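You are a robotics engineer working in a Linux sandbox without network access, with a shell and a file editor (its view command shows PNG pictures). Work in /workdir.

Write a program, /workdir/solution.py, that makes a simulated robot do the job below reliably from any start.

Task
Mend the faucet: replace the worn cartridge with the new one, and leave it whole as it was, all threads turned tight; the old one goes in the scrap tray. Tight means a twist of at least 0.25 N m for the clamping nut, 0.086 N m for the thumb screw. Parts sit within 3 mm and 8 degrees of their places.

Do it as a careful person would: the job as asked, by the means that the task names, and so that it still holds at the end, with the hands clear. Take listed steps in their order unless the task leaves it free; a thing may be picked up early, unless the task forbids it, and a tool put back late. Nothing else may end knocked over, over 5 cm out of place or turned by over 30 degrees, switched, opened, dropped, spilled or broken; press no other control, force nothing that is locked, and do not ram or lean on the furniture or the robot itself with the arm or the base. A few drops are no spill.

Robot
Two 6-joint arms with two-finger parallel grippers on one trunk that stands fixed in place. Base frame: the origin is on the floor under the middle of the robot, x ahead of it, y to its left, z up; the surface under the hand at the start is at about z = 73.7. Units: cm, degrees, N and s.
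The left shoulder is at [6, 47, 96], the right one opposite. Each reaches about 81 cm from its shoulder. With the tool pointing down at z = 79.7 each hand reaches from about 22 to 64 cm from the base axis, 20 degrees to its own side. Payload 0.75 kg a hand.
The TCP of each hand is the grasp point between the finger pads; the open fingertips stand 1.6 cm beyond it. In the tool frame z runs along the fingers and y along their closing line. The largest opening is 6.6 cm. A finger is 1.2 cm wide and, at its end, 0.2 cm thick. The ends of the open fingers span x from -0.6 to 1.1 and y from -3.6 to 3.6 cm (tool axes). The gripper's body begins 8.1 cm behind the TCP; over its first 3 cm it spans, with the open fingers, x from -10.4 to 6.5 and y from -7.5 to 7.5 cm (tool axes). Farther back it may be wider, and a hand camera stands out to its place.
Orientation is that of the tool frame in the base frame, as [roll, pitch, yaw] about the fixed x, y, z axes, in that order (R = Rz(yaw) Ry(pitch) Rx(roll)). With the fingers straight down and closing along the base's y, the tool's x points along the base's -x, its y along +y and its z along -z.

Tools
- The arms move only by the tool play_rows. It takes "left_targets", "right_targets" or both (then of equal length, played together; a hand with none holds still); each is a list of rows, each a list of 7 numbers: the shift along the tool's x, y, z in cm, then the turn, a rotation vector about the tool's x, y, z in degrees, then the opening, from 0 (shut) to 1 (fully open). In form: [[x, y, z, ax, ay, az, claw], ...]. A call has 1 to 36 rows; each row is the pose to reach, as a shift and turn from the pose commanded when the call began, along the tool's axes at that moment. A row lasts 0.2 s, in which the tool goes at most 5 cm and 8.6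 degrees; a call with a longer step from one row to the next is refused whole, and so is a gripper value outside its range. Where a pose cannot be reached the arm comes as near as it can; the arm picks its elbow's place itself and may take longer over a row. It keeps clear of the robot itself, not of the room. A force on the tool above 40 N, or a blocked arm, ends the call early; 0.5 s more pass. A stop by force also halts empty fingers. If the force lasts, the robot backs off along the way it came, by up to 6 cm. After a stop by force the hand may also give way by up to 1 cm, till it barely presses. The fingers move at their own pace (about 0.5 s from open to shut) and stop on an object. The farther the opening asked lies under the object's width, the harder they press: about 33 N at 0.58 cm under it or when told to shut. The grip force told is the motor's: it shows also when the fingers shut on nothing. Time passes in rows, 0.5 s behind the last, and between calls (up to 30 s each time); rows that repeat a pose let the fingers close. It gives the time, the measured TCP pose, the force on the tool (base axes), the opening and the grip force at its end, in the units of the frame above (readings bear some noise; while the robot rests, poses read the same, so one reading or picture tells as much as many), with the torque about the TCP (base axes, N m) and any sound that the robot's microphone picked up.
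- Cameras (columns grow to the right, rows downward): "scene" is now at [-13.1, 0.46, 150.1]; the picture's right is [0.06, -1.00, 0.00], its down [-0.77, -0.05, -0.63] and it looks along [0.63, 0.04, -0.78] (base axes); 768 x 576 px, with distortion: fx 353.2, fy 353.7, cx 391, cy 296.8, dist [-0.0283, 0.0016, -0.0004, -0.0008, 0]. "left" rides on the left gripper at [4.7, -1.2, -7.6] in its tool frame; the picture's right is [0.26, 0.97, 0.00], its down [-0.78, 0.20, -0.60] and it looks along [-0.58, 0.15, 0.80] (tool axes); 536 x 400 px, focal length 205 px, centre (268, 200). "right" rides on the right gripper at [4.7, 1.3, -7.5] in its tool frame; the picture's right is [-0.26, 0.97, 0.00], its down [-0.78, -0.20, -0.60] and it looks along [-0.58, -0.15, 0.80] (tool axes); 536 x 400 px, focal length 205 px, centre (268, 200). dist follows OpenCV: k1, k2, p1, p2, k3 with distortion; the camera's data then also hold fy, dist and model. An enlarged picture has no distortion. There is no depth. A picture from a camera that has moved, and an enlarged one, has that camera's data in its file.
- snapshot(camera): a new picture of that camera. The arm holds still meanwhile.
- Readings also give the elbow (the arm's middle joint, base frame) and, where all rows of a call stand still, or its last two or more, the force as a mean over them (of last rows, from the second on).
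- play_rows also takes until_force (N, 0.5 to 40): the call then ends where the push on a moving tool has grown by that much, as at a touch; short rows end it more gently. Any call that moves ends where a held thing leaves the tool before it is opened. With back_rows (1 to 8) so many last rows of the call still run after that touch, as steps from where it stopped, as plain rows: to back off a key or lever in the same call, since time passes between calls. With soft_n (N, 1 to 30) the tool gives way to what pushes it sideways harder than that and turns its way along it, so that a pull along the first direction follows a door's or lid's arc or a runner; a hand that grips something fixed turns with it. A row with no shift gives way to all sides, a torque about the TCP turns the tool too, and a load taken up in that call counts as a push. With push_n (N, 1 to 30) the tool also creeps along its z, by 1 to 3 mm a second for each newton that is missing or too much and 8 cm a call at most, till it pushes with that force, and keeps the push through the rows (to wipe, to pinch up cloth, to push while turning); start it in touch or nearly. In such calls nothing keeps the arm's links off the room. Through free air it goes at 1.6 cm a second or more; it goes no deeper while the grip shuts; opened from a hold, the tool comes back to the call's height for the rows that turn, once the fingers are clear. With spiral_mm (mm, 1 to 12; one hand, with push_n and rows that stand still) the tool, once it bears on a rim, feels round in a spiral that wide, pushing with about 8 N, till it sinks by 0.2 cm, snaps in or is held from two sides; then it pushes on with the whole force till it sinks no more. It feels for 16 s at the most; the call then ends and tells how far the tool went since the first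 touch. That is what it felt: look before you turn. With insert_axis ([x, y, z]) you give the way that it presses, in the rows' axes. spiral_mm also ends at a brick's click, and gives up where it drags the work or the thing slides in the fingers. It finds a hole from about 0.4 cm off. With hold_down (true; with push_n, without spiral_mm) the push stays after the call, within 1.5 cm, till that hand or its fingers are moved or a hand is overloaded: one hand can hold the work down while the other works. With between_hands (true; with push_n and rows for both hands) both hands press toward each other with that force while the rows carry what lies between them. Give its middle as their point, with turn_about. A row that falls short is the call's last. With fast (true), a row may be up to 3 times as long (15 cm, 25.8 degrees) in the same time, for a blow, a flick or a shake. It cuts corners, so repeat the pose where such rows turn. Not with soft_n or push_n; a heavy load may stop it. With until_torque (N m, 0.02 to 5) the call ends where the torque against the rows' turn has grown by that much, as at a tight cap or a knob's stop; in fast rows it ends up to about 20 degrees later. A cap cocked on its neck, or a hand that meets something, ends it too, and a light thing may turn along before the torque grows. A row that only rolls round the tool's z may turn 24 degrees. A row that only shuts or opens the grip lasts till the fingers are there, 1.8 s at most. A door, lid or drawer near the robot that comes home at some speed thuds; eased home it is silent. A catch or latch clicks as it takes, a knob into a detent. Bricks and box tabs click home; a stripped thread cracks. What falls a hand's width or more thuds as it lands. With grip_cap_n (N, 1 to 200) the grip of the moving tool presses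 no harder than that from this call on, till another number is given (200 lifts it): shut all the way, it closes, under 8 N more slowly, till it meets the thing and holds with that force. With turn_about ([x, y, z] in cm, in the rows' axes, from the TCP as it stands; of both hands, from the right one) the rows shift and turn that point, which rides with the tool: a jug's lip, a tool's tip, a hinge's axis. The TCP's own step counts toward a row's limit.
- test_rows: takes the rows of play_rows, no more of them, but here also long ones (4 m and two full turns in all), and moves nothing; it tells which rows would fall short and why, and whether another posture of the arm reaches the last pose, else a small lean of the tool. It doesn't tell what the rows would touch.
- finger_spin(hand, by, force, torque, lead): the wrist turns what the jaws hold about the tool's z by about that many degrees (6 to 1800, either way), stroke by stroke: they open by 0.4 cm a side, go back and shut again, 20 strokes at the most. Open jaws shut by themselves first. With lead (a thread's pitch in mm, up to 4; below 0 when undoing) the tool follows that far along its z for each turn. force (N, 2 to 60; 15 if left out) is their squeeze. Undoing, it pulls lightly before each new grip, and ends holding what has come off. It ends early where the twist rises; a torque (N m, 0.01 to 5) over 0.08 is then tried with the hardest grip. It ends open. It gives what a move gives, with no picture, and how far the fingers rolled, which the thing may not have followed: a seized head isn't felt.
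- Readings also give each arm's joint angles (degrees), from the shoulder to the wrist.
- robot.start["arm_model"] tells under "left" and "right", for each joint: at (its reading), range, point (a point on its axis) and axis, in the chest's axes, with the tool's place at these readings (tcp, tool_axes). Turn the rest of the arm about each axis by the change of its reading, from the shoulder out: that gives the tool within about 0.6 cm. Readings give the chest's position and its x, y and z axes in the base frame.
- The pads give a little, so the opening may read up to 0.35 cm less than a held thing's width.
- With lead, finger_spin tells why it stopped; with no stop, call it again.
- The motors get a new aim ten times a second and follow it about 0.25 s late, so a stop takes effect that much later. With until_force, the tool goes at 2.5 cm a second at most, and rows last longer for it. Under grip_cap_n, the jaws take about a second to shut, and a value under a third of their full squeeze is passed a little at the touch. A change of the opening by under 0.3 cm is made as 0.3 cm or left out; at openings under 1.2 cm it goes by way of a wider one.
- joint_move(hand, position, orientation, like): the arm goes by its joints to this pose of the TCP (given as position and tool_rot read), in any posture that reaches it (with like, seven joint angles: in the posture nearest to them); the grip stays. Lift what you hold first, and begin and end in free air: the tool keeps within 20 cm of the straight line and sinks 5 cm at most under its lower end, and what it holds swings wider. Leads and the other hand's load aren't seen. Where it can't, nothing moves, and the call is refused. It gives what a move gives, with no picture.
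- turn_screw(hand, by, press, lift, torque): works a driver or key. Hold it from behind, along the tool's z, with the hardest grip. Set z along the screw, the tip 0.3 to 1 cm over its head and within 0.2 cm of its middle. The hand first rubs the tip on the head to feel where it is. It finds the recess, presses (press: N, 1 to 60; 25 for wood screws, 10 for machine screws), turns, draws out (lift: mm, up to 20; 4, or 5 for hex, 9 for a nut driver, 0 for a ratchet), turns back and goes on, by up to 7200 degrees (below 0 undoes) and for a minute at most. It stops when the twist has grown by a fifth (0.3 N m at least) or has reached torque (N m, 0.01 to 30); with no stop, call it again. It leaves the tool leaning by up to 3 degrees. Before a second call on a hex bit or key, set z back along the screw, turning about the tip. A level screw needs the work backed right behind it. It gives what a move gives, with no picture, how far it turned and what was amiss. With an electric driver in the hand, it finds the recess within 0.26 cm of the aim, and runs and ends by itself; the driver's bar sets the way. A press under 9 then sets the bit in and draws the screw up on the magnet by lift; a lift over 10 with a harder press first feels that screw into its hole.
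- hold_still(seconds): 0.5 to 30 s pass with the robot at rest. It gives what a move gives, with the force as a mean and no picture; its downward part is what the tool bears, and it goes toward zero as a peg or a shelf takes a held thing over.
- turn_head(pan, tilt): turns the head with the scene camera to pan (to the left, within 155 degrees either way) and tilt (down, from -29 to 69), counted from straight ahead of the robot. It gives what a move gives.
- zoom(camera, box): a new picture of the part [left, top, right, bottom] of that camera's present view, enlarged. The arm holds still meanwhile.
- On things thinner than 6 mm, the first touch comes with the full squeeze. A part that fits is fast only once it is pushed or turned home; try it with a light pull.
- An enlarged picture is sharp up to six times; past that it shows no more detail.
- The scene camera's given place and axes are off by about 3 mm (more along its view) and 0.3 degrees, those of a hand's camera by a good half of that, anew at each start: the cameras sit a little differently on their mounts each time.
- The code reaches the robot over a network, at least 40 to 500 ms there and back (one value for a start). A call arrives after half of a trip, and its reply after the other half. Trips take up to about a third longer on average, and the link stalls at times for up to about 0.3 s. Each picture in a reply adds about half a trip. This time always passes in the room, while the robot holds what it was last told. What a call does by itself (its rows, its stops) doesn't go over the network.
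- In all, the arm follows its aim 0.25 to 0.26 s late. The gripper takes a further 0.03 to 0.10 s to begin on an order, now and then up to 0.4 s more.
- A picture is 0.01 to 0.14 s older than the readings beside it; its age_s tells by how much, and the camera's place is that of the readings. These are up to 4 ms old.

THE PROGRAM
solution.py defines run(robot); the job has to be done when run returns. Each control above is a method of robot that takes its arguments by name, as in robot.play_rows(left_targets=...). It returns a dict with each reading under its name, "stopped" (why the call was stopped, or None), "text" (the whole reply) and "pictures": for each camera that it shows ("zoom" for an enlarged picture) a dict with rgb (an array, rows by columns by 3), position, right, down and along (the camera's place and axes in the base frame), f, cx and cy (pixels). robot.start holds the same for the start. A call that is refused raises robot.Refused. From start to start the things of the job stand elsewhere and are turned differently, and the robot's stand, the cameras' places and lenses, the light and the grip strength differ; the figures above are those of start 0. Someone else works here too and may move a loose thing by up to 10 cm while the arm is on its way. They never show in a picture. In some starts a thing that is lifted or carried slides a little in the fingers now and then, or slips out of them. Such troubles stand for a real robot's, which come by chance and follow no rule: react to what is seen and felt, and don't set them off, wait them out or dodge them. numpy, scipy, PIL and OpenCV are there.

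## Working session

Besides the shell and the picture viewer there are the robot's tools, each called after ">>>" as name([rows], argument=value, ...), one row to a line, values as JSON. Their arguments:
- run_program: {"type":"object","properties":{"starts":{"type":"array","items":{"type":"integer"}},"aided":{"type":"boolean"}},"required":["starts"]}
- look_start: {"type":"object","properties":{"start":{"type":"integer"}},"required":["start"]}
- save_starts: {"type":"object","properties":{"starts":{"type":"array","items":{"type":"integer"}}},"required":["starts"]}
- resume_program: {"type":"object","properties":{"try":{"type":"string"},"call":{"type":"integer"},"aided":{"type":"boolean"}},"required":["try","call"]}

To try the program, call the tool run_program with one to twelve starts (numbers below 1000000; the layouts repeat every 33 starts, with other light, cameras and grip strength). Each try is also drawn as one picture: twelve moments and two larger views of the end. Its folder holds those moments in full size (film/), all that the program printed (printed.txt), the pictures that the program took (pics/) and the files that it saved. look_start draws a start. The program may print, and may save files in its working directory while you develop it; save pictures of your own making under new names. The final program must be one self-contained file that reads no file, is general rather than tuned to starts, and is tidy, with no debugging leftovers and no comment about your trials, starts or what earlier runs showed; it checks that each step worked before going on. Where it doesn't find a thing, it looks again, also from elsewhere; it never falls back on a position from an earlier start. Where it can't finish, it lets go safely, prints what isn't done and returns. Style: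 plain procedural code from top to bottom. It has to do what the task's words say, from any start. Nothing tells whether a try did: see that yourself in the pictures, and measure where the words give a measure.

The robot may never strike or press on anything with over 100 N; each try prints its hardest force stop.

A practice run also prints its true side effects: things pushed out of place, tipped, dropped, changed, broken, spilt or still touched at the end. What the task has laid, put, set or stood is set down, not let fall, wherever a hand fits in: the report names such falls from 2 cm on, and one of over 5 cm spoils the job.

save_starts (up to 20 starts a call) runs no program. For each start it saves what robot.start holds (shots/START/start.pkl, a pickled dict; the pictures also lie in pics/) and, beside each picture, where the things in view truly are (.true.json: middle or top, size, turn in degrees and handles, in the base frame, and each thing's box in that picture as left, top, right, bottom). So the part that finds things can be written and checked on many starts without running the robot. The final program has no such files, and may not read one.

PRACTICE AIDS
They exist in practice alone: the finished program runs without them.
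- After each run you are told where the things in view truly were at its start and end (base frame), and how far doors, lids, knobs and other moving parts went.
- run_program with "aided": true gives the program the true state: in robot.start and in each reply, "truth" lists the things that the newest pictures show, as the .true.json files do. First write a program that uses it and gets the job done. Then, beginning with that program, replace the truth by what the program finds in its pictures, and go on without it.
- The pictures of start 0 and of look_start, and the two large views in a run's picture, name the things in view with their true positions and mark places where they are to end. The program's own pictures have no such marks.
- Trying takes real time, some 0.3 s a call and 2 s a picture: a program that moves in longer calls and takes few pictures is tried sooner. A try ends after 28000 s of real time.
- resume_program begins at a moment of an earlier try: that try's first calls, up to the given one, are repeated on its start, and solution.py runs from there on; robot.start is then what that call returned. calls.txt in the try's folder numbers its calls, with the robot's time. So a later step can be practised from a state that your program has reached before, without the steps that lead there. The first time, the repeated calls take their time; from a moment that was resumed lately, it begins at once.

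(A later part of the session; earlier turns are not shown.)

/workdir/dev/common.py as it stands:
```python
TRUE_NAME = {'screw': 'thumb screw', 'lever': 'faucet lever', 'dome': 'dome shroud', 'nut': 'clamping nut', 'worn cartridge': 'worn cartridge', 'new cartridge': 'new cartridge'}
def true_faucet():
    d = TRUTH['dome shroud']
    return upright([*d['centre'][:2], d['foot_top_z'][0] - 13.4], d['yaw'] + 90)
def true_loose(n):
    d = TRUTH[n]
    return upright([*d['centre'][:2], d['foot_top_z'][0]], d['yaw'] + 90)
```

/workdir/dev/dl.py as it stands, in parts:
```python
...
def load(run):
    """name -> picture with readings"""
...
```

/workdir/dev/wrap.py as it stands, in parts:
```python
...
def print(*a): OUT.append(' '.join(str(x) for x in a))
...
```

```bash
cd /workdir && cat src/b_shapes.py src/e_look.py src/f_find.py
```

```text
# ---------------------------------------------------------------- the things of the job
# Each frame has z up along the thing's axis. The spout and the handle point along -x, the cartridge's two lugs along y.

STAND = [box((-7.5, 7.5), (-10, 10), (3.59, 6.13), 0.4),
         box((-9.91, 9.91), (6.02, 10), (0.1, 3.59), 0.4), box((-9.91, 9.91), (-10, -6.02), (0.1, 3.59), 0.4),
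         lathe([(2.86, 6.13), (2.86, 6.655)], [1], 0.3), lathe([(2.567, 6.85), (2.567, 13.395)], [1], 0.3),
         solid([[x, y, z - drop] for x, z in ((-2, 10.49), (-11, 10.89)) for y in (-1.58, 1.58) for drop in (0, 1.6)],
               [segment([-3, y, 9.99], [-10, y, 10.29], 0.4) for y in (-1.58, 1.58)]),
         lathe([(1.836, 13.395), (1.836, 14.56)]), mark(1.545, 14.56)]
HANDLE_SECTION = [(-0.915, 0.3), (0.915, 0.3), (-0.6, 0), (0.6, 0), (-0.6, 0.6), (0.6, 0.6)]
CARTRIDGE = [lathe([(1.51, 0), (1.51, 3.17)]), lathe([(1.0, 3.17), (1.0, 4.29)]),
             box((-0.49, 0.49), (-0.49, 0.49), (4.29, 6.6), 0.12), mark(0.21, 6.6),
             box((-0.27, 0.27), (-1.83, -1.3), (1.245, 1.98), 0.12), box((-0.27, 0.27), (1.3, 1.83), (1.245, 1.98), 0.12)]
SHAPE = {
    "worn cartridge": CARTRIDGE,
    "new cartridge": CARTRIDGE,
    "nut": [lathe([(2.228, 0), (2.228, 2.357), (2.1, 2.484)], [0, 2]), mark(1.106, 2.484), mark(1.86, 0)],
    "dome": [lathe([(2.562, 0)] + [(1.579 + 0.983 * np.cos(a), 2.627 + 0.983 * np.sin(a)) for a in np.linspace(0, np.pi / 2, 10)], [0]),
             mark(1.232, 3.61), mark(2.35, 0)],
    "lever": [lathe([(1.964, 0), (1.964, 2.19), (1.749, 2.406)]),
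              mark(0.18, 2.406, -1.21, 0.605), mark(0.18, 2.406, -1.21, -0.605), mark(0.25, 2.406),
              solid([[x, y, z - drop] for x, z in ((-1.7, 1.89), (-8.47, 3.05)) for y, drop in HANDLE_SECTION],
                    [segment([-1.7, y, 1.89 - drop], [-8.47, y, 3.05 - drop], 0.3) for y, drop in HANDLE_SECTION[:4]])],
    "screw": [lathe([(0.88, 0), (0.88, 1.237), (0.805, 1.313)], [0, 2], 0.12), lathe([(0.2, -1.2), (0.2, 0)], [0])],
}
SEAT = {"worn cartridge": 12.6, "new cartridge": 12.6, "nut": 13.71, "dome": 13.4, "lever": 17.25, "screw": 19.66}
LYING = [(90, roll) for roll in (0, 40, 140, 180, 220, 320)]
RESTS = {"worn cartridge": [(0, 0), *LYING], "new cartridge": [(0, 0), *LYING],  # ways to rest: tipped about y, rolled about the axis
         "nut": [(0, 0), (90, 0), (180, 0)], "dome": [(0, 0), (90, 0), (180, 0)], "screw": [(90, 0), (180, 0)],
         "lever": [(0, 0), (-20, 0), (184, 0), (90, 97), (90, -97)]}
TRAY = [box((-6.5, 6.5), (-5, 5), (0, 0.4), 1), box((-6.5, 6.5), (-5, -4.7), (0, 2.8)), box((-6.5, 6.5), (4.7, 5), (0, 2.8)),
        box((-6.5, -6.2), (-5, 5), (0, 2.8)), box((6.2, 6.5), (-5, 5), (0, 2.8))]
LEAFLET = [solid([[z * 0.51 + x, y, z] for x in (0, 0.1) for y in np.linspace(-21, 21, 22) for z in np.linspace(0, 26.5, 16)],
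                 [box((0, 0.1), (-21, 21), (0, 29.7), 1, frame(axes=turn([0, 27, 0])))["edges"]])]
PLINTH = [box((8, 19), (-60, 60), (80, 83), 0.5)]  # the robot's own, in the base frame


def faucet_shape(parts):
    """The stand with these parts on it, each given with its height over its seat."""
    return STAND + [piece for name, height in parts.items() for piece in lifted(SHAPE[name], SEAT[name] + height)]


def finger_shape(width):
    blade = [(x, y, 1.65) for x in (-0.65, 0.68) for y in (-0.03, 0.3)] + [(x, y, -4.3) for x in (-2.1, 2.1) for y in (-0.03, 3)]
    root = [(x, y, z) for x in (-3, 3) for y in (0.6, 3.2) for z in (-4.3, -8)]
    return [solid([[x, side * (width / 2 + y), z] for x, y, z in corners]) for corners in (blade, root) for side in (-1, 1)]


@lru_cache
def hand_shape(width):
    return finger_shape(width) + [box((-10.9, 7), (-8, 8), (-22, -7.6)), box((3, 7), (-3.2, 3.2), (-10, -6.3))]


def points_of(shape, pose):
    return apply(pose, np.vstack([np.vstack([piece["corners"], piece["edges"][::3, :3]]) for piece in shape]))


# ---------------------------------------------------------------- looking with a hand's camera

ERROR_SIZES = np.array([1, 0.7, 0.7, 3, 3, 2, 0.4, 0.4, 0.4, 0.2, 0.2, 0.15, 0.2, 0.2, 0.2])


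def hand_picture(arm):
    return arm.robot.snapshot(camera=arm.side)["pictures"][arm.side]


def seen_from(arm, pose):
    return inverse(tool_pose(arm) @ arm.camera) @ pose


def finger_cover(arm):
    return finger_shape(arm.width), inverse(arm.camera)


def shape_of(job, name):
    """A part's shape, with the screw where that rides in the lever."""
    return SHAPE[name] + (lifted(SHAPE["screw"], 2.41) if name == "lever" and job.screw_in_lever else [])


def hand_covers(job, arm):
    return [finger_cover(arm)] + ([(shape_of(job, arm.held), inverse(arm.camera) @ arm.hold)] if arm.held else [])


def sight(job, arm, picture=None):
    """Tell from the faucet in the hand's picture where the hand truly is, and correct the arm's errors by that."""
    picture = picture or hand_picture(arm)
    covers = hand_covers(job, arm)
    doubt = (-4, 0, 4) if len(arm.sightings) < 2 else (0,)
    guesses = [seen_from(arm, turned(job.faucet, [x, y, z], tool_pose(arm)[:3, 3])) for x in doubt for y in doubt for z in doubt]
    pose, support = search(picture, faucet_shape(job.mounted), guesses, 20, [1, 1, 1, 5, 5, 5], covers, (0, 0, 15))
    if support < 0.52:
        print("   sight failed %.2f" % support)  # dev
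        return False
    arm.sightings.append((arm.angles, pose @ frame(UP * 17)))

    def misses(errors):
        camera, result = frame(errors[9:12], turn(errors[12:])) @ arm.mount, [errors / ERROR_SIZES / 2]
        for angles, seen in arm.sightings:
            gap = inverse(raised(job.faucet, 17)) @ true_pose(arm, angles, errors) @ camera @ seen
            result.append(np.r_[gap[:3, 3] / 0.08, turn_of(gap) / 0.4] * 15 / length(seen[:3, 3]))
        return np.hstack(result)

    before = misses(arm.errors)[-6:] * [.08, .08, .08, .4, .4, .4]  # dev
    arm.errors = least_squares(misses, arm.errors, loss="soft_l1", x_scale=ERROR_SIZES, max_nfev=25, ftol=1e-4).x
    arm.camera = frame(arm.errors[9:12], turn(arm.errors[12:])) @ arm.mount
    print("   sight %.2f" % support, before, misses(arm.errors)[-6:] * [.08, .08, .08, .4, .4, .4])  # dev
    return True


def close_up(robot, camera, view, points, margin):
    """An enlarged picture of these points, given in the frame of a camera whose whole picture is like view."""
    pixels, size = project(view, points), np.array(view["rgb"].shape[1::-1])
    half = size * np.clip(((np.ptp(pixels, axis=0) + 2 * margin) / size).max(), 1 / 6, 1) / 2
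    middle = np.clip((pixels.min(axis=0) + pixels.max(axis=0)) / 2, half, size - half)
    return robot.zoom(camera=camera, box=np.round(np.r_[middle - half, middle + half]).astype(int).tolist())["pictures"]["zoom"]


def hand_close_up(arm, shape, pose, margin):
    return close_up(arm.robot, arm.side, arm.view, points_of(shape, pose), margin)


def slack_in(pose, shifts, turns):
    """Slacks along and about the outer axes, taken over to the axes of this pose."""
    return np.sqrt(np.square([shifts, turns]) @ pose[:3, :3] ** 2).ravel()


def check_hold(job, arm):
    """Measure anew how the held part lies in the fingers, in which it may have slid."""
    shape, centre = shape_of(job, arm.held), apply(inverse(arm.hold), [0, 0, 1])
    covers = [finger_cover(arm), (STAND, seen_from(arm, job.faucet))]
    picture = hand_close_up(arm, shape, inverse(arm.camera) @ arm.hold, 35)
    for span in (12, 36):
        guesses = [inverse(arm.camera) @ turned(arm.hold, [0, a, 0], [0, 0, 1]) for a in range(-span, span + 1, 6)]
        pose, support = search(picture, shape, guesses, 2 * span, slack_in(arm.hold, [0.3, 0.15, 0.3], [1.5, 5, 3]), covers, centre)
        print("   hold %s %.2f" % (arm.held, support), (arm.camera @ pose)[:3, 3], "change", (arm.camera @ pose - arm.hold)[:3, 3], turn_of(arm.camera @ pose @ inverse(arm.hold)))  # dev
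        keep(picture, shape, pose, covers, "hold %.2f" % support)  # dev
        if support > 0.4:
            arm.hold = arm.camera @ pose
            return


def look_at_loose(job, arm, name, span):
    """Measure anew where a part lies; tells whether it was seen near its known place."""
    shape, known, height = shape_of(job, name), job.loose[name], TIP[name] + 1
    standing = tilt_of(known) < 1
    rolls = (0,) if name in ROUND else (0, -10, 10) if standing else range(-45, 46, 15)
    guesses = [seen_from(arm, turned(known @ upright(0, roll), UP * yaw, apply(known, UP * height)))
               for roll in rolls for yaw in ((0,) if standing else (0, -10, 10))]
    covers = [finger_cover(arm), (faucet_shape(job.mounted), seen_from(arm, job.faucet))]
    picture = hand_close_up(arm, shape, guesses[0], 40)
    slack = slack_in(known, [1, 1, 0.5], [1.5, 1.5, 10] if standing else [10, 10, 10])
    pose, support = search(picture, shape, guesses, span, slack, covers, UP * height)
    keep(picture, shape, pose, covers, "loose %.2f" % support)  # dev
    pose = tool_pose(arm) @ arm.camera @ pose
    print("   loose %s %.2f" % (name, support), pose[:3, 3], "change", (pose - job.loose[name])[:3, 3], turn_of(pose @ inverse(job.loose[name])))  # dev
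    if support > 0.35:
        job.loose[name] = levelled(pose, height)
    return support > 0.35


# ---------------------------------------------------------------- finding things on the table

ROUGH_LEVEL = 73.7
CELL = 0.5
GRID = np.dstack([*np.meshgrid(np.arange(12, 80, CELL), np.arange(-70, 80, CELL), indexing="ij"), np.zeros((136, 300))])


def at_places(cells, places):
    return sample(cells.astype(np.float32), ((places - GRID[0, 0]) / CELL)[..., 1::-1])


def pan_to(place):
    return float(np.degrees(np.arctan2(place[1], place[0] + 15)))


def scene_view(job, pan):
    """A view is a picture with its camera's name and pose, and the whole picture that it was cut from."""
    job.robot.turn_head(pan=pan, tilt=55)
    whole = job.robot.snapshot(camera="scene")["pictures"]["scene"]
    field = apply(upright(whole["position"] * [1, 1, 0], pan), [[x, y, ROUGH_LEVEL] for x in (35, 85) for y in (-50, 50)])
    picture = close_up(job.robot, "scene", whole, apply(inverse(camera_pose(whole)), field), 0)
    return SimpleNamespace(name="scene", picture=picture, camera=camera_pose(picture), whole=whole)


def hand_view(arm):
    picture = hand_picture(arm)
    return SimpleNamespace(name=arm.side, picture=picture, camera=tool_pose(arm) @ arm.camera, whole=picture)


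def known_things(job):
    things = [(PLINTH, np.eye(4)), (faucet_shape(job.mounted), job.faucet), (TRAY, job.tray), (LEAFLET, job.leaflet)]
    return [thing for thing in things if thing[1] is not None] + [(shape_of(job, name), pose) for name, pose in job.loose.items()]


def covers_in(job, view):
    covers = [(shape, inverse(view.camera) @ pose) for shape, pose in known_things(job)]
    return covers + (hand_covers(job, job.arms[view.name]) if view.name in job.arms else [])


def top_view(view, level, covers):
    """The log colour that the view shows at each cell of the grid on this level, and whether it sees that cell."""
    rgb = np.asarray(view.picture["rgb"], np.float32)
    clear = np.pad(np.ones(np.array(rgb.shape[:2]) - 2, np.uint8), 1)
    for shape, pose in covers:
        for piece in shape:
            corners = apply(pose, np.vstack([piece["corners"], piece["edges"][:, :3]]))
            if (corners[:, 2] > 0).sum() > 2:
                cv2.fillConvexPoly(clear, cv2.convexHull(project(view.picture, corners[corners[:, 2] > 0]).astype(np.int32)), 0)
    points = apply(inverse(view.camera), GRID + UP * level)
    pixels = project(view.picture, points) - 0.5
    seen = (sample(cv2.erode(clear, np.ones((5, 5))), pixels) > 0) & (points[..., 2] > 3)
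    return np.log(sample(cv2.GaussianBlur(rgb, (0, 0), 1.2), pixels) + 5), seen


def hues_against(colours, background):
    """Redness and blueness of each cell, against the usual hue of the background cells."""
    hues = colours[..., ::2] - colours[..., 1:2]
    return hues - np.median(hues[background], axis=0) if background.any() else hues * 0


def rectangles(vote, half, count):
    """The best places for a rectangle with positive votes within it and negative ones round it, as (score, pose)."""
    offsets = np.dstack(np.meshgrid(*[np.arange(-30, 31) * CELL] * 2, indexing="ij"))
    scores = []
    for yaw in range(0, 180, 5):
        outside = (abs(offsets @ turn([0, 0, yaw])[:2, :2]) - half).max(axis=2)
        inner, border = (cv2.filter2D(vote.astype(np.float32), -1, mask / (outside < 0).sum()) for mask in (outside < 0, abs(outside - 0.8) < 0.8))
        scores.append(np.where(inner > 0.18, inner - border, 0))
    yaws, scores = np.argmax(scores, axis=0) * 5, np.max(scores, axis=0)
    peaks = np.argwhere((scores == ndimage.maximum_filter(scores, 21)) & (scores > 0.25))
    return sorted([(scores[i, j], upright(GRID[i, j], yaws[i, j])) for i, j in peaks], key=lambda item: -item[0])[:count]


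def slab_places(job, view):
    """Places where something like the stand's dark slab lies on the green table."""
    colours, seen = top_view(view, ROUGH_LEVEL + 5.5, covers_in(job, view))
    green = seen & (colours[..., 1] - colours[..., 0] > 0.1) & (colours[..., 1] - colours[..., 2] > -0.12) & (np.linalg.norm(GRID, axis=2) < 60)
    if not green.any():
        return []
    redness, shade = hues_against(colours, green)[..., 0], colours[..., 1] - np.median(colours[green][:, 1])
    slab = (abs(redness - 0.43) < 0.24) & (abs(shade + 0.55) < 0.65)
    return [raised(pose, ROUGH_LEVEL) for _, pose in rectangles(seen * np.where(slab, 1, np.where(redness < 0.15, -1, -0.3)), (8, 10.3), 6)]


def find_faucet(job, view):
    shape, back = faucet_shape(job.mounted), inverse(view.camera)
    for rough in slab_places(job, view):
        picture = close_up(job.robot, view.name, view.whole, points_of(shape, back @ rough), 22)
        fits = []
        for side in (0, 90, 180, 270):
            guesses = [back @ rough @ upright(UP * height, side + yaw) for height in (-1, 1) for yaw in range(-22, 23, 2)]
            fits.append(search(picture, shape, guesses, 80, [3, 3, 3, 0.3, 0.3, 5], [(PLINTH, back)], (0, 0, 8), 2))
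        levers = [fit(picture, SHAPE["lever"], pose @ frame(UP * SEAT["lever"]), [0.1, 0.1, 0.1, 1, 1, 1], reach=3)[1] for pose, _ in fits]
        pose, support = fits[np.argmax(np.add(levers, [2 * support for _, support in fits]))]
        keep(picture, shape, pose, [], "faucet %.2f" % support); print("faucet", np.array([f[1] for f in fits]), np.array(levers))  # dev
        if support > 0.45:
            pose = view.camera @ pose
            return upright(apply(pose, UP * 8) - UP * 8, yaw_of(pose))
    return None


def on_level(view, pose, point, level):
    """A pose moved along the line of sight till this point of it lies on the level."""
    ray = point - view.camera[:3, 3]
    return frame(ray * (level - point[2]) / ray[2]) @ pose


def find_leaflet(job, view):
    faucet = inverse(view.camera) @ job.faucet
    poses = [faucet @ upright([x, y, 0], yaw) for x in (12, 20, 28) for y in range(-30, 31, 10) for yaw in range(-24, 25, 2)]
    pose, support = search(view.picture, LEAFLET, poses, 40, [5, 5, 5, 1, 1, 3], covers_in(job, view))
    pose = view.camera @ pose
    print("leaflet %.2f" % support)  # dev
    return on_level(view, upright(pose[:3, 3], yaw_of(pose)), pose[:3, 3], job.faucet[2, 3]) if support > 0.5 else None


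def map_table(job, view):
    """Where the view shows bare table, and points round whatever else lies on it."""
    colours, seen = top_view(view, job.faucet[2, 3], covers_in(job, view))
    usual = job.bare if job.bare is not None else np.linalg.norm(GRID[..., :2] - job.faucet[:2, 3], axis=2) < 28
    alike = np.linalg.norm(hues_against(colours, seen & usual), axis=2) < 0.17
    bare = ndimage.binary_opening(ndimage.median_filter(seen & alike, 3), iterations=2)
    other = ndimage.binary_opening(seen & ~bare, iterations=3)
    return bare, GRID[other & ndimage.binary_dilation(bare)] + UP * (job.faucet[2, 3] + 2.3)


def tray_votes(job, view):
    """For each cell: 1 where the view shows the tray's red, -1 where it shows the table."""
    colours, seen = top_view(view, job.faucet[2, 3] + 1.5, [cover for cover in covers_in(job, view) if cover[0] is not TRAY])
    red = seen & (colours[..., 0] - colours[..., 1] > 0.7) & (colours[..., 1] - colours[..., 2] < 0.35)
    return 1.0 * red - (seen & (np.linalg.norm(hues_against(colours, seen & job.bare & ~red), axis=2) < 0.2) & ~red)


def find_tray(job, view):
    for score, pose in rectangles(tray_votes(job, view) * table_area(job), (6.7, 5.2), 1):
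        print("tray %.2f" % score, pose[:2, 3], yaw_of(pose))  # dev
        return raised(pose, job.faucet[2, 3])
    return None


def within_tray(job, points, margin):
    return (abs(apply(inverse(job.tray), points)[..., :2]) < np.array([6.5, 5]) - margin).all(axis=-1)


def tray_is_there(job, view):
    votes = tray_votes(job, view)[within_tray(job, GRID, 1)]
    print("tray votes", (votes < 0).sum(), (votes > 0).sum(), len(votes))  # dev
    return (votes < 0).sum() <= 0.12 * (votes > 0).sum()


def table_area(job):
    """The cells over the table, with the strip that the robot's plinth hides from its head."""
    cells = np.argwhere(job.bare)
    hull = cv2.convexHull(np.vstack([cells, cells[cells[:, 0] < cells[:, 0].min() + 4] - [16, 0]])[:, ::-1].astype(np.int32))
    return cv2.fillConvexPoly(np.zeros(job.bare.shape, np.uint8), hull, 1) > 0


def odd_spots(job, view, name):
    """Places on the table, the stand and the tray where something small stands out, as (how much, place)."""
    spots, covers = [], covers_in(job, view)
    high_covers = [([piece for piece in shape if not any(piece is low for low in STAND[:3] + TRAY)], pose) for shape, pose in covers]
    for pose, height, half in ((job.faucet, 0, None), (job.faucet, 6.13, (7.5, 10)), (job.tray, 0.4, (6.5, 5))):
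        level = pose[2, 3] + height
        colours, seen = top_view(view, level + 1.2, high_covers if half else covers)
        if half:
            area = seen = seen & (abs(apply(inverse(pose), GRID)[..., :2]) < np.array(half) - 0.5).all(axis=2)
            hues = hues_against(colours, seen)
            odd = colours[..., 1] - (np.median(colours[seen][:, 1]) if seen.any() else 0) > 0.4
        else:
            area, hues = table_area(job), hues_against(colours, seen & job.bare)
            odd = np.linalg.norm(hues, axis=2) > 0.2
        mask = (seen & (hues[..., 1] > 0.3 if name == "new cartridge" else odd)).astype(np.float32)
        peaks = ndimage.gaussian_filter(mask, 2.2) - 1.3 * ndimage.gaussian_filter(mask, 7)
        found = np.argwhere((peaks == ndimage.maximum_filter(peaks, 9)) & (peaks > 0.05) & area)
        spots += [(peaks[i, j], GRID[i, j] + UP * level) for i, j in found]
    return spots


def resting_poses(name, place):
    """The poses in which a part can rest with its bulk over this place."""
    poses = []
    for tip, roll in RESTS[name]:
        for yaw in (0,) if name in ROUND and tip != 90 else range(0, 360, 15):
            pose = frame(axes=turn([0, 0, yaw]) @ turn([0, tip, 0]) @ turn([0, 0, roll]))
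            poses.append(frame(place - [*apply(pose, UP * 1.5)[:2], points_of(SHAPE[name], pose)[:, 2].min()]) @ pose)
    return poses


def perched_poses(job, name):
    """The poses in which a part can have come to rest on the faucet, short of its seat."""
    tips = [np.eye(3)] + [turn(15 * turn([0, 0, way])[0]) for way in range(0, 360, 45)]
    yaws = (0,) if name in ROUND else range(0, 360, 15)
    return [seat_of(job, name) @ frame(UP * height, tip) @ upright(0, yaw) for height in (1, 2.5, 4, 5.5) for tip in tips for yaw in yaws]


def match_part(job, view, name, poses):
    back = inverse(view.camera)
    poses, covers = [back @ pose for pose in poses], covers_in(job, view)
    picture = close_up(job.robot, view.name, view.whole, np.vstack([points_of(SHAPE[name], pose) for pose in poses]), 20)
    pose, support = search(picture, SHAPE[name], poses, 56, [1, 1, 1, 3, 3, 8], covers, (0, 0, 1.5), 6)
    keep(picture, SHAPE[name], pose, covers, "%s %.2f" % (name, support)); print("   match", name, "%.2f" % support, (view.camera @ pose)[:3, 3])  # dev
    return view.camera @ pose, support


def find_part(job, view, name):
    """The pose of a loose part in this view, or None."""
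    spots = sorted(odd_spots(job, view, name), key=lambda spot: length((spot[1] - job.last_seen)[:2]) / 150 - spot[0])
    print("   spots", [(round(float(a), 2), b) for a, b in spots[:8]])  # dev
    choices = [resting_poses(name, place) for _, place in spots[:8]]
    if fell_on_faucet(job):
        choices.append(perched_poses(job, name))
    best = (None, 0.48)
    for poses in choices:
        best = max(best, match_part(job, view, name, poses), key=lambda item: item[1])
        if best[1] > 0.6:
            break
    return best[0]


def fell_on_faucet(job):
    return length((job.last_seen - job.faucet[:3, 3])[:2]) < 7


def seat_error(job, name):
    """By how much the head sees a part stand over its seat on the faucet and turned from it; None where it isn't seen there."""
    view = scene_view(job, pan_to(job.faucet[:3, 3]))
    faucet, others = inverse(view.camera) @ job.faucet, {part: height for part, height in job.mounted.items() if part != name}
    picture = close_up(job.robot, "scene", view.whole, apply(faucet, [UP * 2, UP * 23]), 10)
    covers = [(faucet_shape({**others, name: 0})[len(STAND):], faucet)]
    faucet = search(picture, STAND, [faucet], 24, [1, 1, 1, 0.3, 0.3, 0.5], covers, (0, 0, 10))[0]
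    covers = [(faucet_shape(others), faucet)]
    fits = [fit(picture, SHAPE[name], faucet @ upright(UP * (SEAT[name] + height), yaw), [0.05, 0.05, 0.3, 1.5, 1.5, 4], covers, 4)
            for height in np.arange(0, 3.1, 0.2) for yaw in ((-10, -5, 0, 5, 10) if name == "lever" else (0,))]
    fits += [fit(picture, SHAPE[name], pose @ frame(axes=turn([x, y, 0])), [0.08, 0.08, 0.3, 1.5, 1.5, 4], covers, 4)
             for pose, _ in sorted(fits, key=lambda item: -item[1])[:4] for x in (-3, 0, 3) for y in (-3, 0, 3)]
    pose, support = max(fits, key=lambda item: item[1])
    keep(picture, SHAPE[name], pose, covers, "seat %.2f" % support)  # dev
    pose = inverse(faucet) @ pose
    print("   seat", name, "%.2f" % support, pose[:3, 3] - UP * SEAT[name], turn_of(pose), np.array([f[1] for f in fits][:16])); tr(TRUE_NAME[name])  # dev
    return (pose[2, 3] - SEAT[name], yaw_of(pose)) if support > 0.36 else None
```

```bash
cd /workdir && cat dev/x11.py dev/x8.py dev/mk.py; ls dev; grep -n "" runs/033_start23/dev.txt | sed -n 1,5p | cut -c1-200
```

```text
def main(robot):
    rng = np.random.default_rng(int(abs(robot.start['left_position'][0] * 1000 + robot.start['right_position'][1] * 7777)) + SEED)
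    real = Logged.__getattr__(robot, 'play_rows'); S = dict(n=0, armed=None, seen=set())
    def play_rows(**kw):
        job = JOB[0]; side = 'left' if 'left_targets' in kw else 'right'; arm = job.arms[side]; rows = kw[side + '_targets']
        if arm.held and arm.held not in job.mounted and kw.get('fast'):
            if job.done not in S['seen']:
                S['seen'].add(job.done); S['armed'] = int(rng.integers(3, 42)) if rng.random() < 0.5 else None
            if S['armed'] is not None:
                k = S['armed']
                if k >= len(rows): S['armed'] -= len(rows)
                else:
                    S['armed'] = None
                    rows = [list(r) for r in rows[:k + 3]]
                    for r in rows[k:]: r[6] = min((WIDTH[arm.held] + 0.8) / 6.6, 1)
                    real(fast=True, **{side + '_targets': rows})
                    real(**{side + '_targets': [[0, 0, -2.5, 0, 0, 0, rows[-1][6]]] * 2})
                    r = real(**{side + '_targets': [[0, 0, 0, 0, 0, 0, 0]] * 4})
                    t = TRUTH.get(TRUE_NAME[arm.held], {})
                    tell('DROP', arm.held, np.round(r[side + '_position']), '->', t.get('centre'), t.get('tilt'))
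                    return dict(r, stopped='left')
        return real(**kw)
    robot.play_rows = play_rows
    real_run(robot)
SEED = 0
def main(robot):
    real_run(robot)
"""python3 dev/mk.py dev/xN.py [try call]  -> solution.py"""
import sys,glob,pickle,base64
src=''.join(open(f).read() for f in sorted(glob.glob('/workdir/src/*.py')))
src=src.replace('def run(robot):','def real_run(robot):')
src+=open('/workdir/dev/wrap.py').read()
if len(sys.argv)>2:
    c=int(sys.argv[3]); src+='BASE=%d\nSTATE=%r\n'%(c,base64.b64encode(pickle.load(open('/workdir/runs/%s/check.pkl'%sys.argv[2],'rb'))[c]))
else: src+='BASE=0\n'
src+=open('/workdir/dev/common.py').read()+open(sys.argv[1]).read()
open('/workdir/solution.py','w').write(src)
compile(src,'s','exec')
a5.py
a6.py
all.py
ba.py
common.py
dl.py
e1.py
e2.py
e3.py
e4.py
e5.py
e6.py
e7.py
fits.py
kin.py
lib0.py
m1.py
maps.py
mk.py
models.py
mont.py
sim.py
stats.py
sub.py
t1.py
truth.py
v1.py
wrap.py
x1.py
x10.py
x11.py
x2.py
x3.py
x4.py
x5.py
x6.py
x7.py
x8.py
x9.py
1:== checkpoint 2 survey new cartridge
2:faucet [0.62 0.31 0.54 0.32] [0.58 0.34 0.35 0.36]
3:leaflet 0.86
4:tray 1.31 [43. -5.] 10.0
5:   spots [(0.47, array([34. , 12.5, 74.4]))]
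```

```bash
cd /workdir && cat dev/common.py dev/wrap.py; sed -n 1,75p runs/033_start23/dev.txt | cut -c1-190
```

```text
TRUE_NAME = {'screw': 'thumb screw', 'lever': 'faucet lever', 'dome': 'dome shroud', 'nut': 'clamping nut', 'worn cartridge': 'worn cartridge', 'new cartridge': 'new cartridge'}
def true_faucet():
    d = TRUTH['dome shroud']
    return upright([*d['centre'][:2], d['foot_top_z'][0] - 13.4], d['yaw'] + 90)
def true_loose(n):
    d = TRUTH[n]
    return upright([*d['centre'][:2], d['foot_top_z'][0]], d['yaw'] + 90)

# ================= dev wrapper
import pickle, time, base64, traceback
np.set_printoptions(precision=2, suppress=True, linewidth=200)
JOB = []; LOG = []; TRACE = []; TRUTH = {}; CHECK = {}
import builtins
OUT = []
def print(*a): OUT.append(' '.join(str(x) for x in a))
def tell(*a): print(*a); builtins.print(*a)
class Logged:
    def __init__(s, robot):
        s._r = robot; s.start = robot.start; s.Refused = robot.Refused; s.last = robot.start
        for t in robot.start.get('truth') or []: TRUTH[t['name']] = t
    def __getattr__(s, name):
        def f(**kw):
            r = getattr(s._r, name)(**kw)
            for t in r.get('truth') or []: TRUTH[t['name']] = t
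            if 'left_position' in r: s.last = r
            LOG.append((name, kw, {k: v for k, v in r.items() if k != 'pictures'}, {c: {k: v for k, v in p.items() if k != 'rgb'} for c, p in r.get('pictures', {}).items()}))
            if r.get('stopped') or 'heard' in r.get('text', ''):
                print('   [%d] %s' % (len(LOG) + BASE, name), (r.get('stopped') or '')[:90], [l for l in r['text'].split('\n') if 'heard' in l])
            return r
        return f
def tr(*names):
    for n in names:
        t = TRUTH.get(n)
        if t: print('     true', n, t['centre'], t.get('yaw'), t.get('tilt'), t.get('foot_top_z'))
def show(arm, tag=''):
    r = arm.robot.last; T = tool_pose(arm)
    print('[%d]' % (len(LOG) + BASE), tag, 't', r['t'], T[:3, 3], 'z', T[:3, 2][:2] * 57.3, 'yaw %.1f' % wrap(yaw_of(T) + 180), 'F', r.get(arm.side + '_mean force', r[arm.side + '_force']), 'T', r[arm.side + '_torque'], 'w', arm.width, r[arm.side + '_grasp_force'])
FITS = []
def keep(p, shape, pose, covers, tag):
    e = outline(p, shape, pose, covers)
    FITS.append((len(LOG), tag, project(p, apply(pose, e[:, :3])).astype(np.float32), pose))
def checkpoint(job, tag=''):
    arms = job.arms.values(); rob = job.robot
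    for a in [job, *arms]: a.robot = None
    views = [a.view for a in arms]
    for a in arms: a.view = None
    CHECK[len(LOG) + BASE] = pickle.dumps(job)
    for a, v in zip(arms, views): a.view = v
    for a in [job, *arms]: a.robot = rob
    print('== checkpoint', len(LOG) + BASE, tag)
def restore(robot):
    job = pickle.loads(base64.b64decode(STATE))
    for a in [job, *job.arms.values()]: a.robot = robot
    for a in job.arms.values(): a.view = dict(rgb=np.zeros((400, 536, 3)), f=205, cx=268, cy=200)
    return job
def run(robot):
    LOG.clear(); OUT.clear(); TRACE.clear(); TRUTH.clear(); CHECK.clear(); FITS.clear(); t0 = time.time()
    try: main(Logged(robot))
    except Exception: tell(traceback.format_exc()[-900:])
    finally:
        pickle.dump(LOG, open('log.pkl', 'wb')); pickle.dump(FITS, open('fits.pkl', 'wb')); pickle.dump(TRACE, open('trace.pkl', 'wb')); pickle.dump(CHECK, open('check.pkl', 'wb'))
        open('dev.txt', 'w').write('\n'.join(OUT) + '\n')
        tell('calls', len(LOG), 'pictures', sum(len(l[3]) for l in LOG), 'real %.0f s' % (time.time() - t0))
== checkpoint 2 survey new cartridge
faucet [0.62 0.31 0.54 0.32] [0.58 0.34 0.35 0.36]
leaflet 0.86
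tray 1.31 [43. -5.] 10.0
   spots [(0.47, array([34. , 12.5, 74.4]))]
   match new cartridge 0.66 [34.58 13.   74.1 ]
located new cartridge [34.58 13.   74.1 ] tilt 1.029256707357219
     true new cartridge [34.2, 12.5, 78.0] -94.0 0 [74.7, 81.3]
== checkpoint 13 undo screw
strokes screw 0 -131 49
   sight 0.72 [-0.22 -0.42 -0.07 -0.52  1.27  1.33] [ 0.   -0.    0.    0.03  0.05  0.02]
   sight 0.74 [-0.02  0.21 -0.02 -0.04  0.18  0.32] [-0.    0.01 -0.01 -0.02  0.04  0.12]
   sight 0.73 [ 0.01 -0.05 -0.    0.01 -0.03 -0.05] [ 0.   -0.01 -0.    0.   -0.01 -0.02]
   sight 0.71 [-0.04  0.02 -0.03  0.14  0.03  0.05] [-0.02  0.01 -0.02  0.07  0.02  0.04]
[25] grasp screw t 41.7 [39.12 26.75 96.07] z [ 0.41 -0.19] yaw -121.4 F [1.82, -0.91, 6.34] T [0.33, 0.1, -0.08] w 1.65 33.0
[26] turned 0.50 t 45.4 [39.12 26.71 96.1 ] z [-0.11  0.11] yaw 58.6 F [-4.9, 2.8, 5.3] T [0.18, 0.08, -0.06] w 1.65 32.8
     true thumb screw [39.0, 26.3, 94.4] 95.0 0 [93.2, 95.7]
[30] grasp screw t 52.5 [39.13 26.74 96.07] z [0.12 0.09] yaw -121.2 F [5.07, -3.54, 0.6] T [-0.16, -0.11, 0.06] w 1.65 32.9
[31] turned 1.00 t 56.0 [39.13 26.73 96.1 ] z [0.2  0.05] yaw 58.3 F [0.2, -0.4, 8.8] T [0.15, -0.09, -0.1] w 1.65 33.0
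     true thumb screw [39.0, 26.3, 94.4] -86.0 0 [93.2, 95.7]
[38] grasp screw t 67.1 [39.26 26.94 96.08] z [0.12 0.09] yaw -120.9 F [-3.92, -1.96, 5.51] T [-0.15, 0.14, 0.04] w 1.65 32.7
[39] turned 1.50 t 70.5 [39.01 26.54 96.09] z [ 0.09 -0.12] yaw 57.9 F [1.4, -1.3, 4.9] T [0.37, 0.36, -0.04] w 1.65 33.2
     true thumb screw [39.0, 26.3, 94.5] 93.0 0 [93.2, 95.7]
[50] grasp screw t 91.2 [39.09 27.39 96.08] z [-0.67  0.81] yaw -122.0 F [-15.33, 21.77, 8.54] T [0.1, 0.13, -0.16] w 2.46 32.8
[59] grasp screw t 104.5 [39.43 27.38 96.21] z [0.27 0.59] yaw -120.9 F [-0.6, 0.32, -3.7] T [-0.02, 0.1, 0.05] w 1.46 33.0
[60] turned 2.00 t 108.0 [38.72 26.11 96.19] z [0.75 0.18] yaw 57.2 F [-3.1, 7.3, 8.7] T [0.2, 0.37, 0.01] w 1.46 33.0
     true thumb screw [39.0, 26.3, 94.5] -80.0 0 [93.3, 95.8]
[64] grasp screw t 115.5 [39.19 26.81 96.05] z [-0.07 -0.03] yaw -121.0 F [-6.34, 3.29, 0.82] T [-0.21, -0.21, 0.07] w 1.62 33.3
[65] turned 2.50 t 119.0 [39.01 26.63 96.11] z [0.83 0.72] yaw 57.2 F [15.2, -1.3, 0.7] T [0.24, 0.44, 0.03] w 1.65 32.8
     true thumb screw [39.0, 26.3, 94.6] 95.0 0 [93.3, 95.8]
[71] grasp screw t 129.1 [39.09 26.65 96.11] z [ 0.16 -0.05] yaw -121.2 F [-7.4, 4.07, -0.67] T [-0.19, -0.25, 0.0] w 1.65 33.1
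[72] turned 3.00 t 132.6 [39.14 26.8  96.15] z [0.03 0.15] yaw 58.6 F [-10.6, 6.5, -4.9] T [-0.2, -0.45, -0.08] w 1.65 33.3
     true thumb screw [39.0, 26.3, 94.6] -85.0 0 [93.3, 95.8]
[76] grasp screw t 140.1 [39.12 26.71 96.07] z [ 0.27 -0.23] yaw -121.4 F [4.09, -3.14, 1.96] T [0.08, -0.17, -0.01] w 1.65 32.9
[77] turned 3.50 t 143.8 [39.11 26.68 96.15] z [0.23 0.5 ] yaw 58.0 F [-5.6, 6.2, 0.1] T [0.06, -0.13, -0.07] w 1.65 32.7
     true thumb screw [39.0, 26.3, 94.7] 93.0 1 [93.4, 95.9]
[78] pulled 1 0.72 t 145.5 [39.01 26.56 96.87] z [0.34 0.68] yaw 57.4 F [1.7, 1.3, -8.4] T [-0.15, -0.27, 0.01] w 1.65 33.3
     true thumb screw [38.9, 26.1, 95.4] 93.0 1 [94.1, 96.7]
== checkpoint 81 remove lever
   sight 0.69 [-0.05 -0.01  0.01  0.06 -0.12 -0.17] [-0.03 -0.01  0.01  0.04 -0.08 -0.13]
   [86] play_rows stopped in row 6 (left hand): the force on the tool passed its limit at 46 N (the readings []
   [88] play_rows stopped in row 4 (left hand): the force on the tool passed its limit at 46 N (the readings []
   [91] play_rows stopped in row 4 (left hand): the force on the tool passed its limit at 48 N (the readings []
   [93] play_rows stopped in row 4 (left hand): the force on the tool passed its limit at 44 N (the readings []
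   [95] play_rows stopped in row 5 (left hand): the force on the tool passed its limit at 43 N (the readings []
   [99] play_rows stopped in row 1 (left hand): the force on the tool passed its limit at 54 N (the readings []
[99] grasp lever t 177.8 [39.06 26.68 96.09] z [ 2.79 -0.89] yaw -21.4 F [-14.55, 3.34, 33.61] T [0.11, 0.24, 0.05] w 2.16 0.1
Trying again: the fingers didn't get hold of the lever
[100] MISHAP the fingers didn't get hold of the lever
== checkpoint 100 remove lever
   seat lever 0.60 [ 0.04 -0.03  0.11] [ 0.17 -2.71  0.17] [0.33 0.37 0.59 0.38 0.33 0.34 0.37 0.59 0.38 0.32 0.3  0.28 0.23 0.2  0.26 0.19]
     true faucet lever [35.7, 25.7, 93.3] -80.0 3 [91.4, 95.1]
   sight 0.66 [-0.01  0.    0.02  0.08 -0.06 -0.14] [-0.01  0.    0.02  0.06 -0.05 -0.12]
[125] grasp lever t 229.0 [39.36 27.18 96.08] z [ 3.12 -1.79] yaw -20.1 F [0.51, 1.35, 5.31] T [0.1, -0.24, -0.06] w 2.51 33.1
Trying again: the fingers didn't get hold of the lever
[126] MISHAP the fingers didn't get hold of the lever
== checkpoint 126 remove lever
   seat lever 0.61 [ 0.06 -0.06  0.1 ] [ 0.15 -2.81  0.17] [0.33 0.36 0.59 0.39 0.33 0.34 0.36 0.43 0.39 0.33 0.29 0.26 0.23 0.19 0.24 0.18]
     true faucet lever [35.7, 25.7, 93.3] -80.0 3 [91.4, 95.1]
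   sight 0.66 [-0.01 -0.02 -0.03  0.12  0.    0.03] [-0.01 -0.02 -0.03  0.11  0.    0.02]
[151] grasp lever t 275.4 [39.15 26.75 96.3 ] z [ 3.01 -1.87] yaw -20.2 F [-0.5, 0.37, 3.93] T [0.28, 0.28, 0.03] w 1.65 32.9
Trying again: the fingers didn't get hold of the lever
[152] MISHAP the fingers didn't get hold of the lever
== checkpoint 152 remove lever
   seat lever 0.60 [ 0.06 -0.07  0.11] [ 0.15 -2.81  0.2 ] [0.33 0.36 0.59 0.39 0.33 0.34 0.36 0.43 0.39 0.33 0.31 0.17 0.23 0.19 0.27 0.18]
     true faucet lever [35.7, 25.7, 93.3] -80.0 3 [91.4, 95.1]
   sight 0.67 [-0.02 -0.02 -0.07  0.08  0.07 -0.02] [-0.01 -0.02 -0.06  0.07  0.06 -0.02]
[177] grasp lever t 323.7 [39.37 27.15 96.07] z [ 2.84 -1.47] yaw -19.8 F [-4.61, 4.84, 2.92] T [-0.02, -0.1, 0.0] w 2.54 33.6
Trying again: the fingers didn't get hold of the lever
[178] MISHAP the fingers didn't get hold of the lever
== checkpoint 178 remove lever
   seat lever 0.60 [ 0.06 -0.07  0.11] [ 0.14 -2.72  0.17] [0.34 0.37 0.59 0.39 0.33 0.34 0.37 0.43 0.39 0.33 0.27 0.17 0.23 0.2  0.17 0.18]
     true faucet lever [35.7, 25.7, 93.3] -80.0 3 [91.4, 95.1]
   sight 0.67 [ 0.   -0.01 -0.08  0.06  0.05  0.07] [ 0.   -0.01 -0.07  0.06  0.04  0.06]
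[203] grasp lever t 374.1 [39.36 27.13 96.09] z [ 2.94 -1.51] yaw -19.9 F [-7.93, 6.69, -3.31] T [0.03, -0.34, 0.01] w 2.54 33.0
```

```bash
cd /workdir && cat > dev/calls.py <<'E'
"""python3 dev/calls.py RUN first last"""
import sys,pickle,glob,numpy as np
np.set_printoptions(precision=2,suppress=True,linewidth=220)
d=glob.glob('/workdir/runs/%s*'%sys.argv[1])[0]
L=pickle.load(open(d+'/log.pkl','rb')); T={t[-1]:t for t in pickle.load(open(d+'/trace.pkl','rb'))}
base=int(sys.argv[4]) if len(sys.argv)>4 else 0
for i in range(int(sys.argv[2]),int(sys.argv[3])+1):
    n,kw,r,_=L[i-1-base]
    s='right' if 'right_targets' in kw or kw.get('hand')=='right' else 'left'
    if s+'_position' not in r or n in('zoom','snapshot'): print(i,n); continue
    rows=kw.get(s+'_targets')
    print(i,n[:4],s[0],len(rows) if rows else '', 'op %.2f'%(rows[-1][6]*6.6) if rows else '',r[s+'_position'],'F',np.round(r[s+'_force']),'w',r[s+'_grip_width'],'STOP' if r.get('stopped') else '', *(('way',T[i][3].round(1),'miss',T[i][2]-T[i][5],'ord',T[i][4]-T[i][2]) if i in T else ()))
E
python3 dev/calls.py 033_start23 26 52; python3 dev/calls.py 033_start23 78 100
```

```text
26 play l 14 op 0.00 [38.95, 26.44, 95.99] F [-5.  3.  5.] w 1.65  way [ 0.   1.  -1.  -0.7  1.  -1. ] miss [ 0.04 -0.05  0.37 -0.04 -0.47 -0.07] ord [-0.06 -0.02 -0.88 -0.1   0.15 -0.2 ]
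27 play l 2 op 0.00 [38.94, 26.44, 95.99] F [-4.  2. -4.] w 1.65  way [-0.  0.  0. -0.  0. -0.] miss [ 0.01  0.02 -0.02  0.    0.01  0.01] ord [-0.06 -0.83 -0.58 -0.01  0.07 -0.02]
28 play l 2 op 3.14 [38.92, 26.41, 95.99] F [ 0. -1. -2.] w 3.16 
29 play l 10 op 3.14 [39.0, 26.45, 95.96] F [ 8. -6.  1.] w 3.16  way [ 0.6 -0.4  1.   0.8 -1.   1. ] miss [-0.01  0.06  0.16 -0.04 -0.06  0.28] ord [ 0.03 -1.13 -0.27  0.1  -0.02  0.17]
30 play l 2 op 0.00 [38.96, 26.47, 95.96] F [ 6. -3. -0.] w 1.65 
31 play l 13 op 0.00 [38.96, 26.46, 95.99] F [ 0. -0.  9.] w 1.65  way [ 0.6  0.7  1.  -1.  -1.  -1. ] miss [ 0.07  0.12  0.08 -0.15 -0.06 -0.31] ord [ 0.02 -0.28 -0.18 -0.14 -0.05 -0.2 ]
32 play l 2 op 0.00 [38.95, 26.45, 95.99] F [-2.  2.  0.] w 1.65  way [ 0. -0.  0. -0.  0.  0.] miss [ 0.02 -0.06  0.07  0.   -0.12  0.12] ord [-0.06 -0.83 -0.53 -0.01  0.05  0.07]
33 play l 2 op 3.14 [38.93, 26.42, 95.99] F [ 1. -1. -1.] w 3.16 
34 play l 10 op 3.14 [38.52, 25.82, 95.98] F [-7.  0.  7.] w 3.16  way [ 1.   1.   0.9 -0.7 -0.7  1. ] miss [ 0.79  0.07  0.11  0.69 -0.2  -0.03] ord [ 0.08 -0.02 -0.21 -0.1  -0.03  0.34]
35 play l 2 op 3.14 [38.53, 25.83, 95.98] F [-7. -1.  5.] w 3.16  way [ 1.   0.8  1.   1.  -1.  -0.4] miss [ 0.77  0.06  0.12  0.69 -0.2  -0.15] ord [ 0.55 -0.15 -0.18  0.12 -0.05 -0.05]
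36 play l 2 op 3.14 [38.7, 26.08, 95.94] F [-2. -4.  7.] w 3.16  way [ 1.   0.7  1.   1.  -1.  -1. ] miss [ 0.53  0.09  0.01  0.28 -0.02  0.52] ord [ 1.02 -0.23 -0.1   0.53 -0.18 -0.2 ]
37 play l 2 op 3.14 [38.99, 26.52, 95.96] F [-6. -2.  7.] w 3.16  way [ 1.   1.   0.2  1.  -0.2  1. ] miss [-0.14  0.07  0.09  0.07 -0.08  0.32] ord [ 1.34 -0.02 -0.43  0.7  -0.05  0.32]
38 play l 2 op 0.00 [39.09, 26.67, 95.97] F [-4. -2.  6.] w 1.65 
39 play l 13 op 0.00 [38.84, 26.27, 95.98] F [ 1. -1.  5.] w 1.65  way [-1.   0.4  1.  -1.  -0.8 -1. ] miss [ 0.3   0.09  0.02  0.05  0.03 -0.54] ord [-0.2  -0.5  -0.1  -0.14 -0.16  0.11]
40 play l 2 op 0.00 [38.84, 26.26, 95.98] F [-4.  0. -2.] w 1.65  way [-0.  0.  0. -0. -0. -0.] miss [ 0.01 -0.01  0.02 -0.   -0.01 -0.19] ord [ 0.53 -0.81 -0.49  0.3  -0.02  0.31]
41 play l 2 op 3.14 [38.98, 26.54, 95.97] F [-4.  2. -3.] w 3.16 
42 play l 10 op 3.14 [39.12, 27.09, 95.94] F [-10.   8.   5.] w 3.21  way [-1.   1.  -0.6 -0.7  0.6  1. ] miss [-0.66 -0.1   0.21 -0.56 -0.78 -0.61] ord [-0.2   0.02 -0.71  0.01  0.09  0.51]
43 play l 2 op 3.14 [39.1, 26.98, 95.95] F [ 8. -3.  2.] w 3.21  way [-1. -1.  1. -1. -1. -1.] miss [-0.66 -0.03  0.13 -0.25 -0.56 -0.51] ord [-0.2  -1.65 -0.1  -0.14 -0.19  0.11]
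44 play l 2 op 3.14 [39.1, 26.97, 95.92] F [6. 0. 5.] w 3.24  way [-1.  -0.4  1.  -1.  -1.  -1. ] miss [-0.64  0.01  0.01 -0.24 -0.38 -0.2 ] ord [-0.59 -1.2  -0.02 -0.29 -0.52 -0.19]
45 play l 2 op 3.14 [39.12, 26.95, 95.9] F [3. 4. 9.] w 3.27  way [-1.   0.1  0.2 -1.  -1.  -1. ] miss [-0.58  0.14 -0.2  -0.35  0.    0.1 ] ord [-0.98 -0.77 -0.36 -0.43 -0.75 -0.31]
46 play l 2 op 3.14 [39.12, 26.95, 95.9] F [-11.  14.   4.] w 3.27  way [-1.  1. -1. -1.  0.  1.] miss [-0.58  0.14 -0.19 -0.35 -0.   -0.  ] ord [-1.33 -0.04 -0.88 -0.64 -0.29  0.14]
47 play l 2 op 3.14 [39.11, 26.95, 95.91] F [-10.  15.   2.] w 3.27  way [-1.  1. -1. -1. -0. -0.] miss [-0.57  0.16 -0.2  -0.35 -0.01  0.01] ord [-1.67  0.04 -1.   -0.85 -0.3  -0.06]
48 play l 2 op 3.14 [39.12, 26.95, 95.91] F [-10.  16.   3.] w 3.27  way [-1.   1.  -1.  -1.  -0.2  0.1] miss [-0.58  0.08 -0.1  -0.35 -0.14 -0.  ] ord [-2.02  0.14 -1.12 -1.06 -0.37 -0.04]
49 play l 2 op 3.14 [39.12, 26.93, 95.91] F [-12.  18.   3.] w 3.27  way [-1.  1. -1. -1. -1. -0.] miss [-0.6   0.06 -0.07 -0.25 -0.15 -0.45] ord [-2.37  0.17 -1.18 -1.27 -0.75 -0.07]
50 play l 2 op 0.00 [38.91, 27.11, 95.97] F [-16.  21.   8.] w 2.46 
51 play l 2 op 3.14 [38.51, 25.79, 95.88] F [-9. 10.  8.] w 3.43 
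52 play l 3 op 3.14 [39.8, 27.74, 96.51] F [ 2. -1. -5.] w 3.16  way [ 1. -1. -1.  1.  1.  1.] miss [-1.27  0.17  0.47 -0.54 -0.16  0.01] ord [ 1.25 -1.67 -1.22  0.74  0.15  0.14]
78 play l 4 op 0.00 [38.83, 26.29, 96.75] F [ 2.  1. -8.] w 1.65  way [-0.  -1.  -1.  -0.   1.   0.2] miss [ 0.33  0.04 -0.02 -0.22 -0.04 -0.27] ord [-1.27 -1.63 -1.05  0.01  0.26  0.09]
79 play l 3 op 0.00 [38.86, 26.28, 96.44] F [ 5.  1. 12.] w 1.65  way [-0.   1.   1.   0.  -1.  -0.2] miss [ 0.15  0.16  0.17 -0.31 -0.14 -0.29] ord [-1.27 -0.29 -0.18  0.04 -0.2   0.05]
80 play l 2 op 0.00 [38.84, 26.28, 96.43] F [-1.  4. -2.] w 1.65  way [-0.  0. -0.  0.  0. -0.] miss [ 0.17  0.02 -0.05 -0.32  0.02 -0.34] ord [-1.27 -0.92 -0.58  0.03  0.03  0.07]
81 play l 2 op 3.14 [38.51, 25.74, 96.45] F [-1.  1. -2.] w 3.16 
82 play l 2 op 6.60 [38.49, 25.72, 96.45] F [-0. -1. -2.] w 6.59 
83 play l 11 op 6.60 [39.01, 26.41, 98.49] F [-2.  1. -6.] w 6.59  way [ 1. -1. -1. -1.  1.  1.] miss [ 0.01  0.04  0.33 -0.01 -0.21  0.14] ord [ 0.19 -1.55 -0.98 -0.1   0.26  0.2 ]
84 snapshot
85 play l 2 op 6.00 [39.03, 26.44, 98.5] F [ 1. -1. -6.] w 5.99 
86 play l 6 op 6.00 [38.27, 25.16, 95.88] F [-0.  0.  4.] w 5.99 STOP
87 join l   [38.24, 25.14, 95.88] F [3. 1. 2.] w 6.05  way [-1.   1.   1.   1.  -1.   0.2] miss [ 2.65  2.4   1.35 -0.95 -1.73  1.83] ord [-2.73 -0.29 -0.18  0.16 -0.2   0.09]
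88 play l 4 op 6.00 [38.32, 25.14, 95.96] F [-1. -1.  5.] w 5.99 STOP
89 join l   [38.25, 25.08, 95.96] F [ 3.  1. -0.] w 6.02  way [ 1.  1.  1. -1. -1.  1.] miss [ 2.36  2.62  1.2  -0.2  -1.39  2.09] ord [ 0.19 -0.29 -0.18 -0.1  -0.2   0.2 ]
90 play l 4 op 6.00 [38.37, 25.05, 95.95] F [-12.  -1.  37.] w 5.94  way [ 1.  1.  1. -1. -1.  1.] miss [ 2.01  2.56  1.23  0.39 -1.13  1.84] ord [ 0.19 -0.29 -0.18 -0.1  -0.2   0.2 ]
91 play l 4 op 6.00 [38.29, 25.03, 95.99] F [-1. -0.  3.] w 5.99 STOP
92 join l   [38.22, 24.9, 95.97] F [ 6. -2.  4.] w 6.02  way [ 1.  1.  1.  1. -1.  1.] miss [ 2.6   2.94  0.77 -0.2  -0.55  2.41] ord [ 0.19 -0.29  0.56  0.16 -0.88  0.2 ]
93 play l 4 op 6.00 [38.23, 24.84, 96.02] F [-0. -1.  2.] w 5.99 STOP
94 join l   [38.12, 24.69, 96.02] F [5. 0. 2.] w 6.02  way [ 1.  1.  1. -1. -1.  1.] miss [ 2.86  3.05  0.71 -0.03 -0.37  1.9 ] ord [ 0.19 -0.29  0.56  0.13 -0.88  0.2 ]
95 play l 5 op 6.00 [38.15, 24.64, 96.04] F [-0. -1.  1.] w 5.99 STOP
96 join l   [38.1, 24.58, 96.03] F [5. 1. 3.] w 6.02  way [ 1.   1.   1.  -0.3 -1.   1. ] miss [2.92 3.31 0.36 0.16 0.28 1.67] ord [ 0.19 -0.29  0.56  0.14 -0.88  0.2 ]
97 play l 5 op 6.00 [38.2, 24.7, 96.0] F [-15.  -1.  31.] w 5.86  way [1. 1. 1. 1. 1. 1.] miss [2.57 3.23 0.4  0.42 0.25 1.03] ord [ 0.19 -0.29  0.56  0.16  0.13  0.2 ]
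98 play l 5 op 6.00 [38.13, 24.71, 96.01] F [-13.  -2.  34.] w 5.86  way [1. 1. 1. 1. 1. 1.] miss [ 2.62  3.25  0.4   0.41  0.07 -0.1 ] ord [ 0.19 -0.29  0.8   0.42  0.28  0.82]
99 play l 2 op 0.00 [38.88, 26.41, 95.96] F [ 2. -0.  3.] w 2.16 STOP
100 play l 2 op 6.00 [38.87, 26.4, 95.96] F [1. 0. 0.] w 5.97 
```

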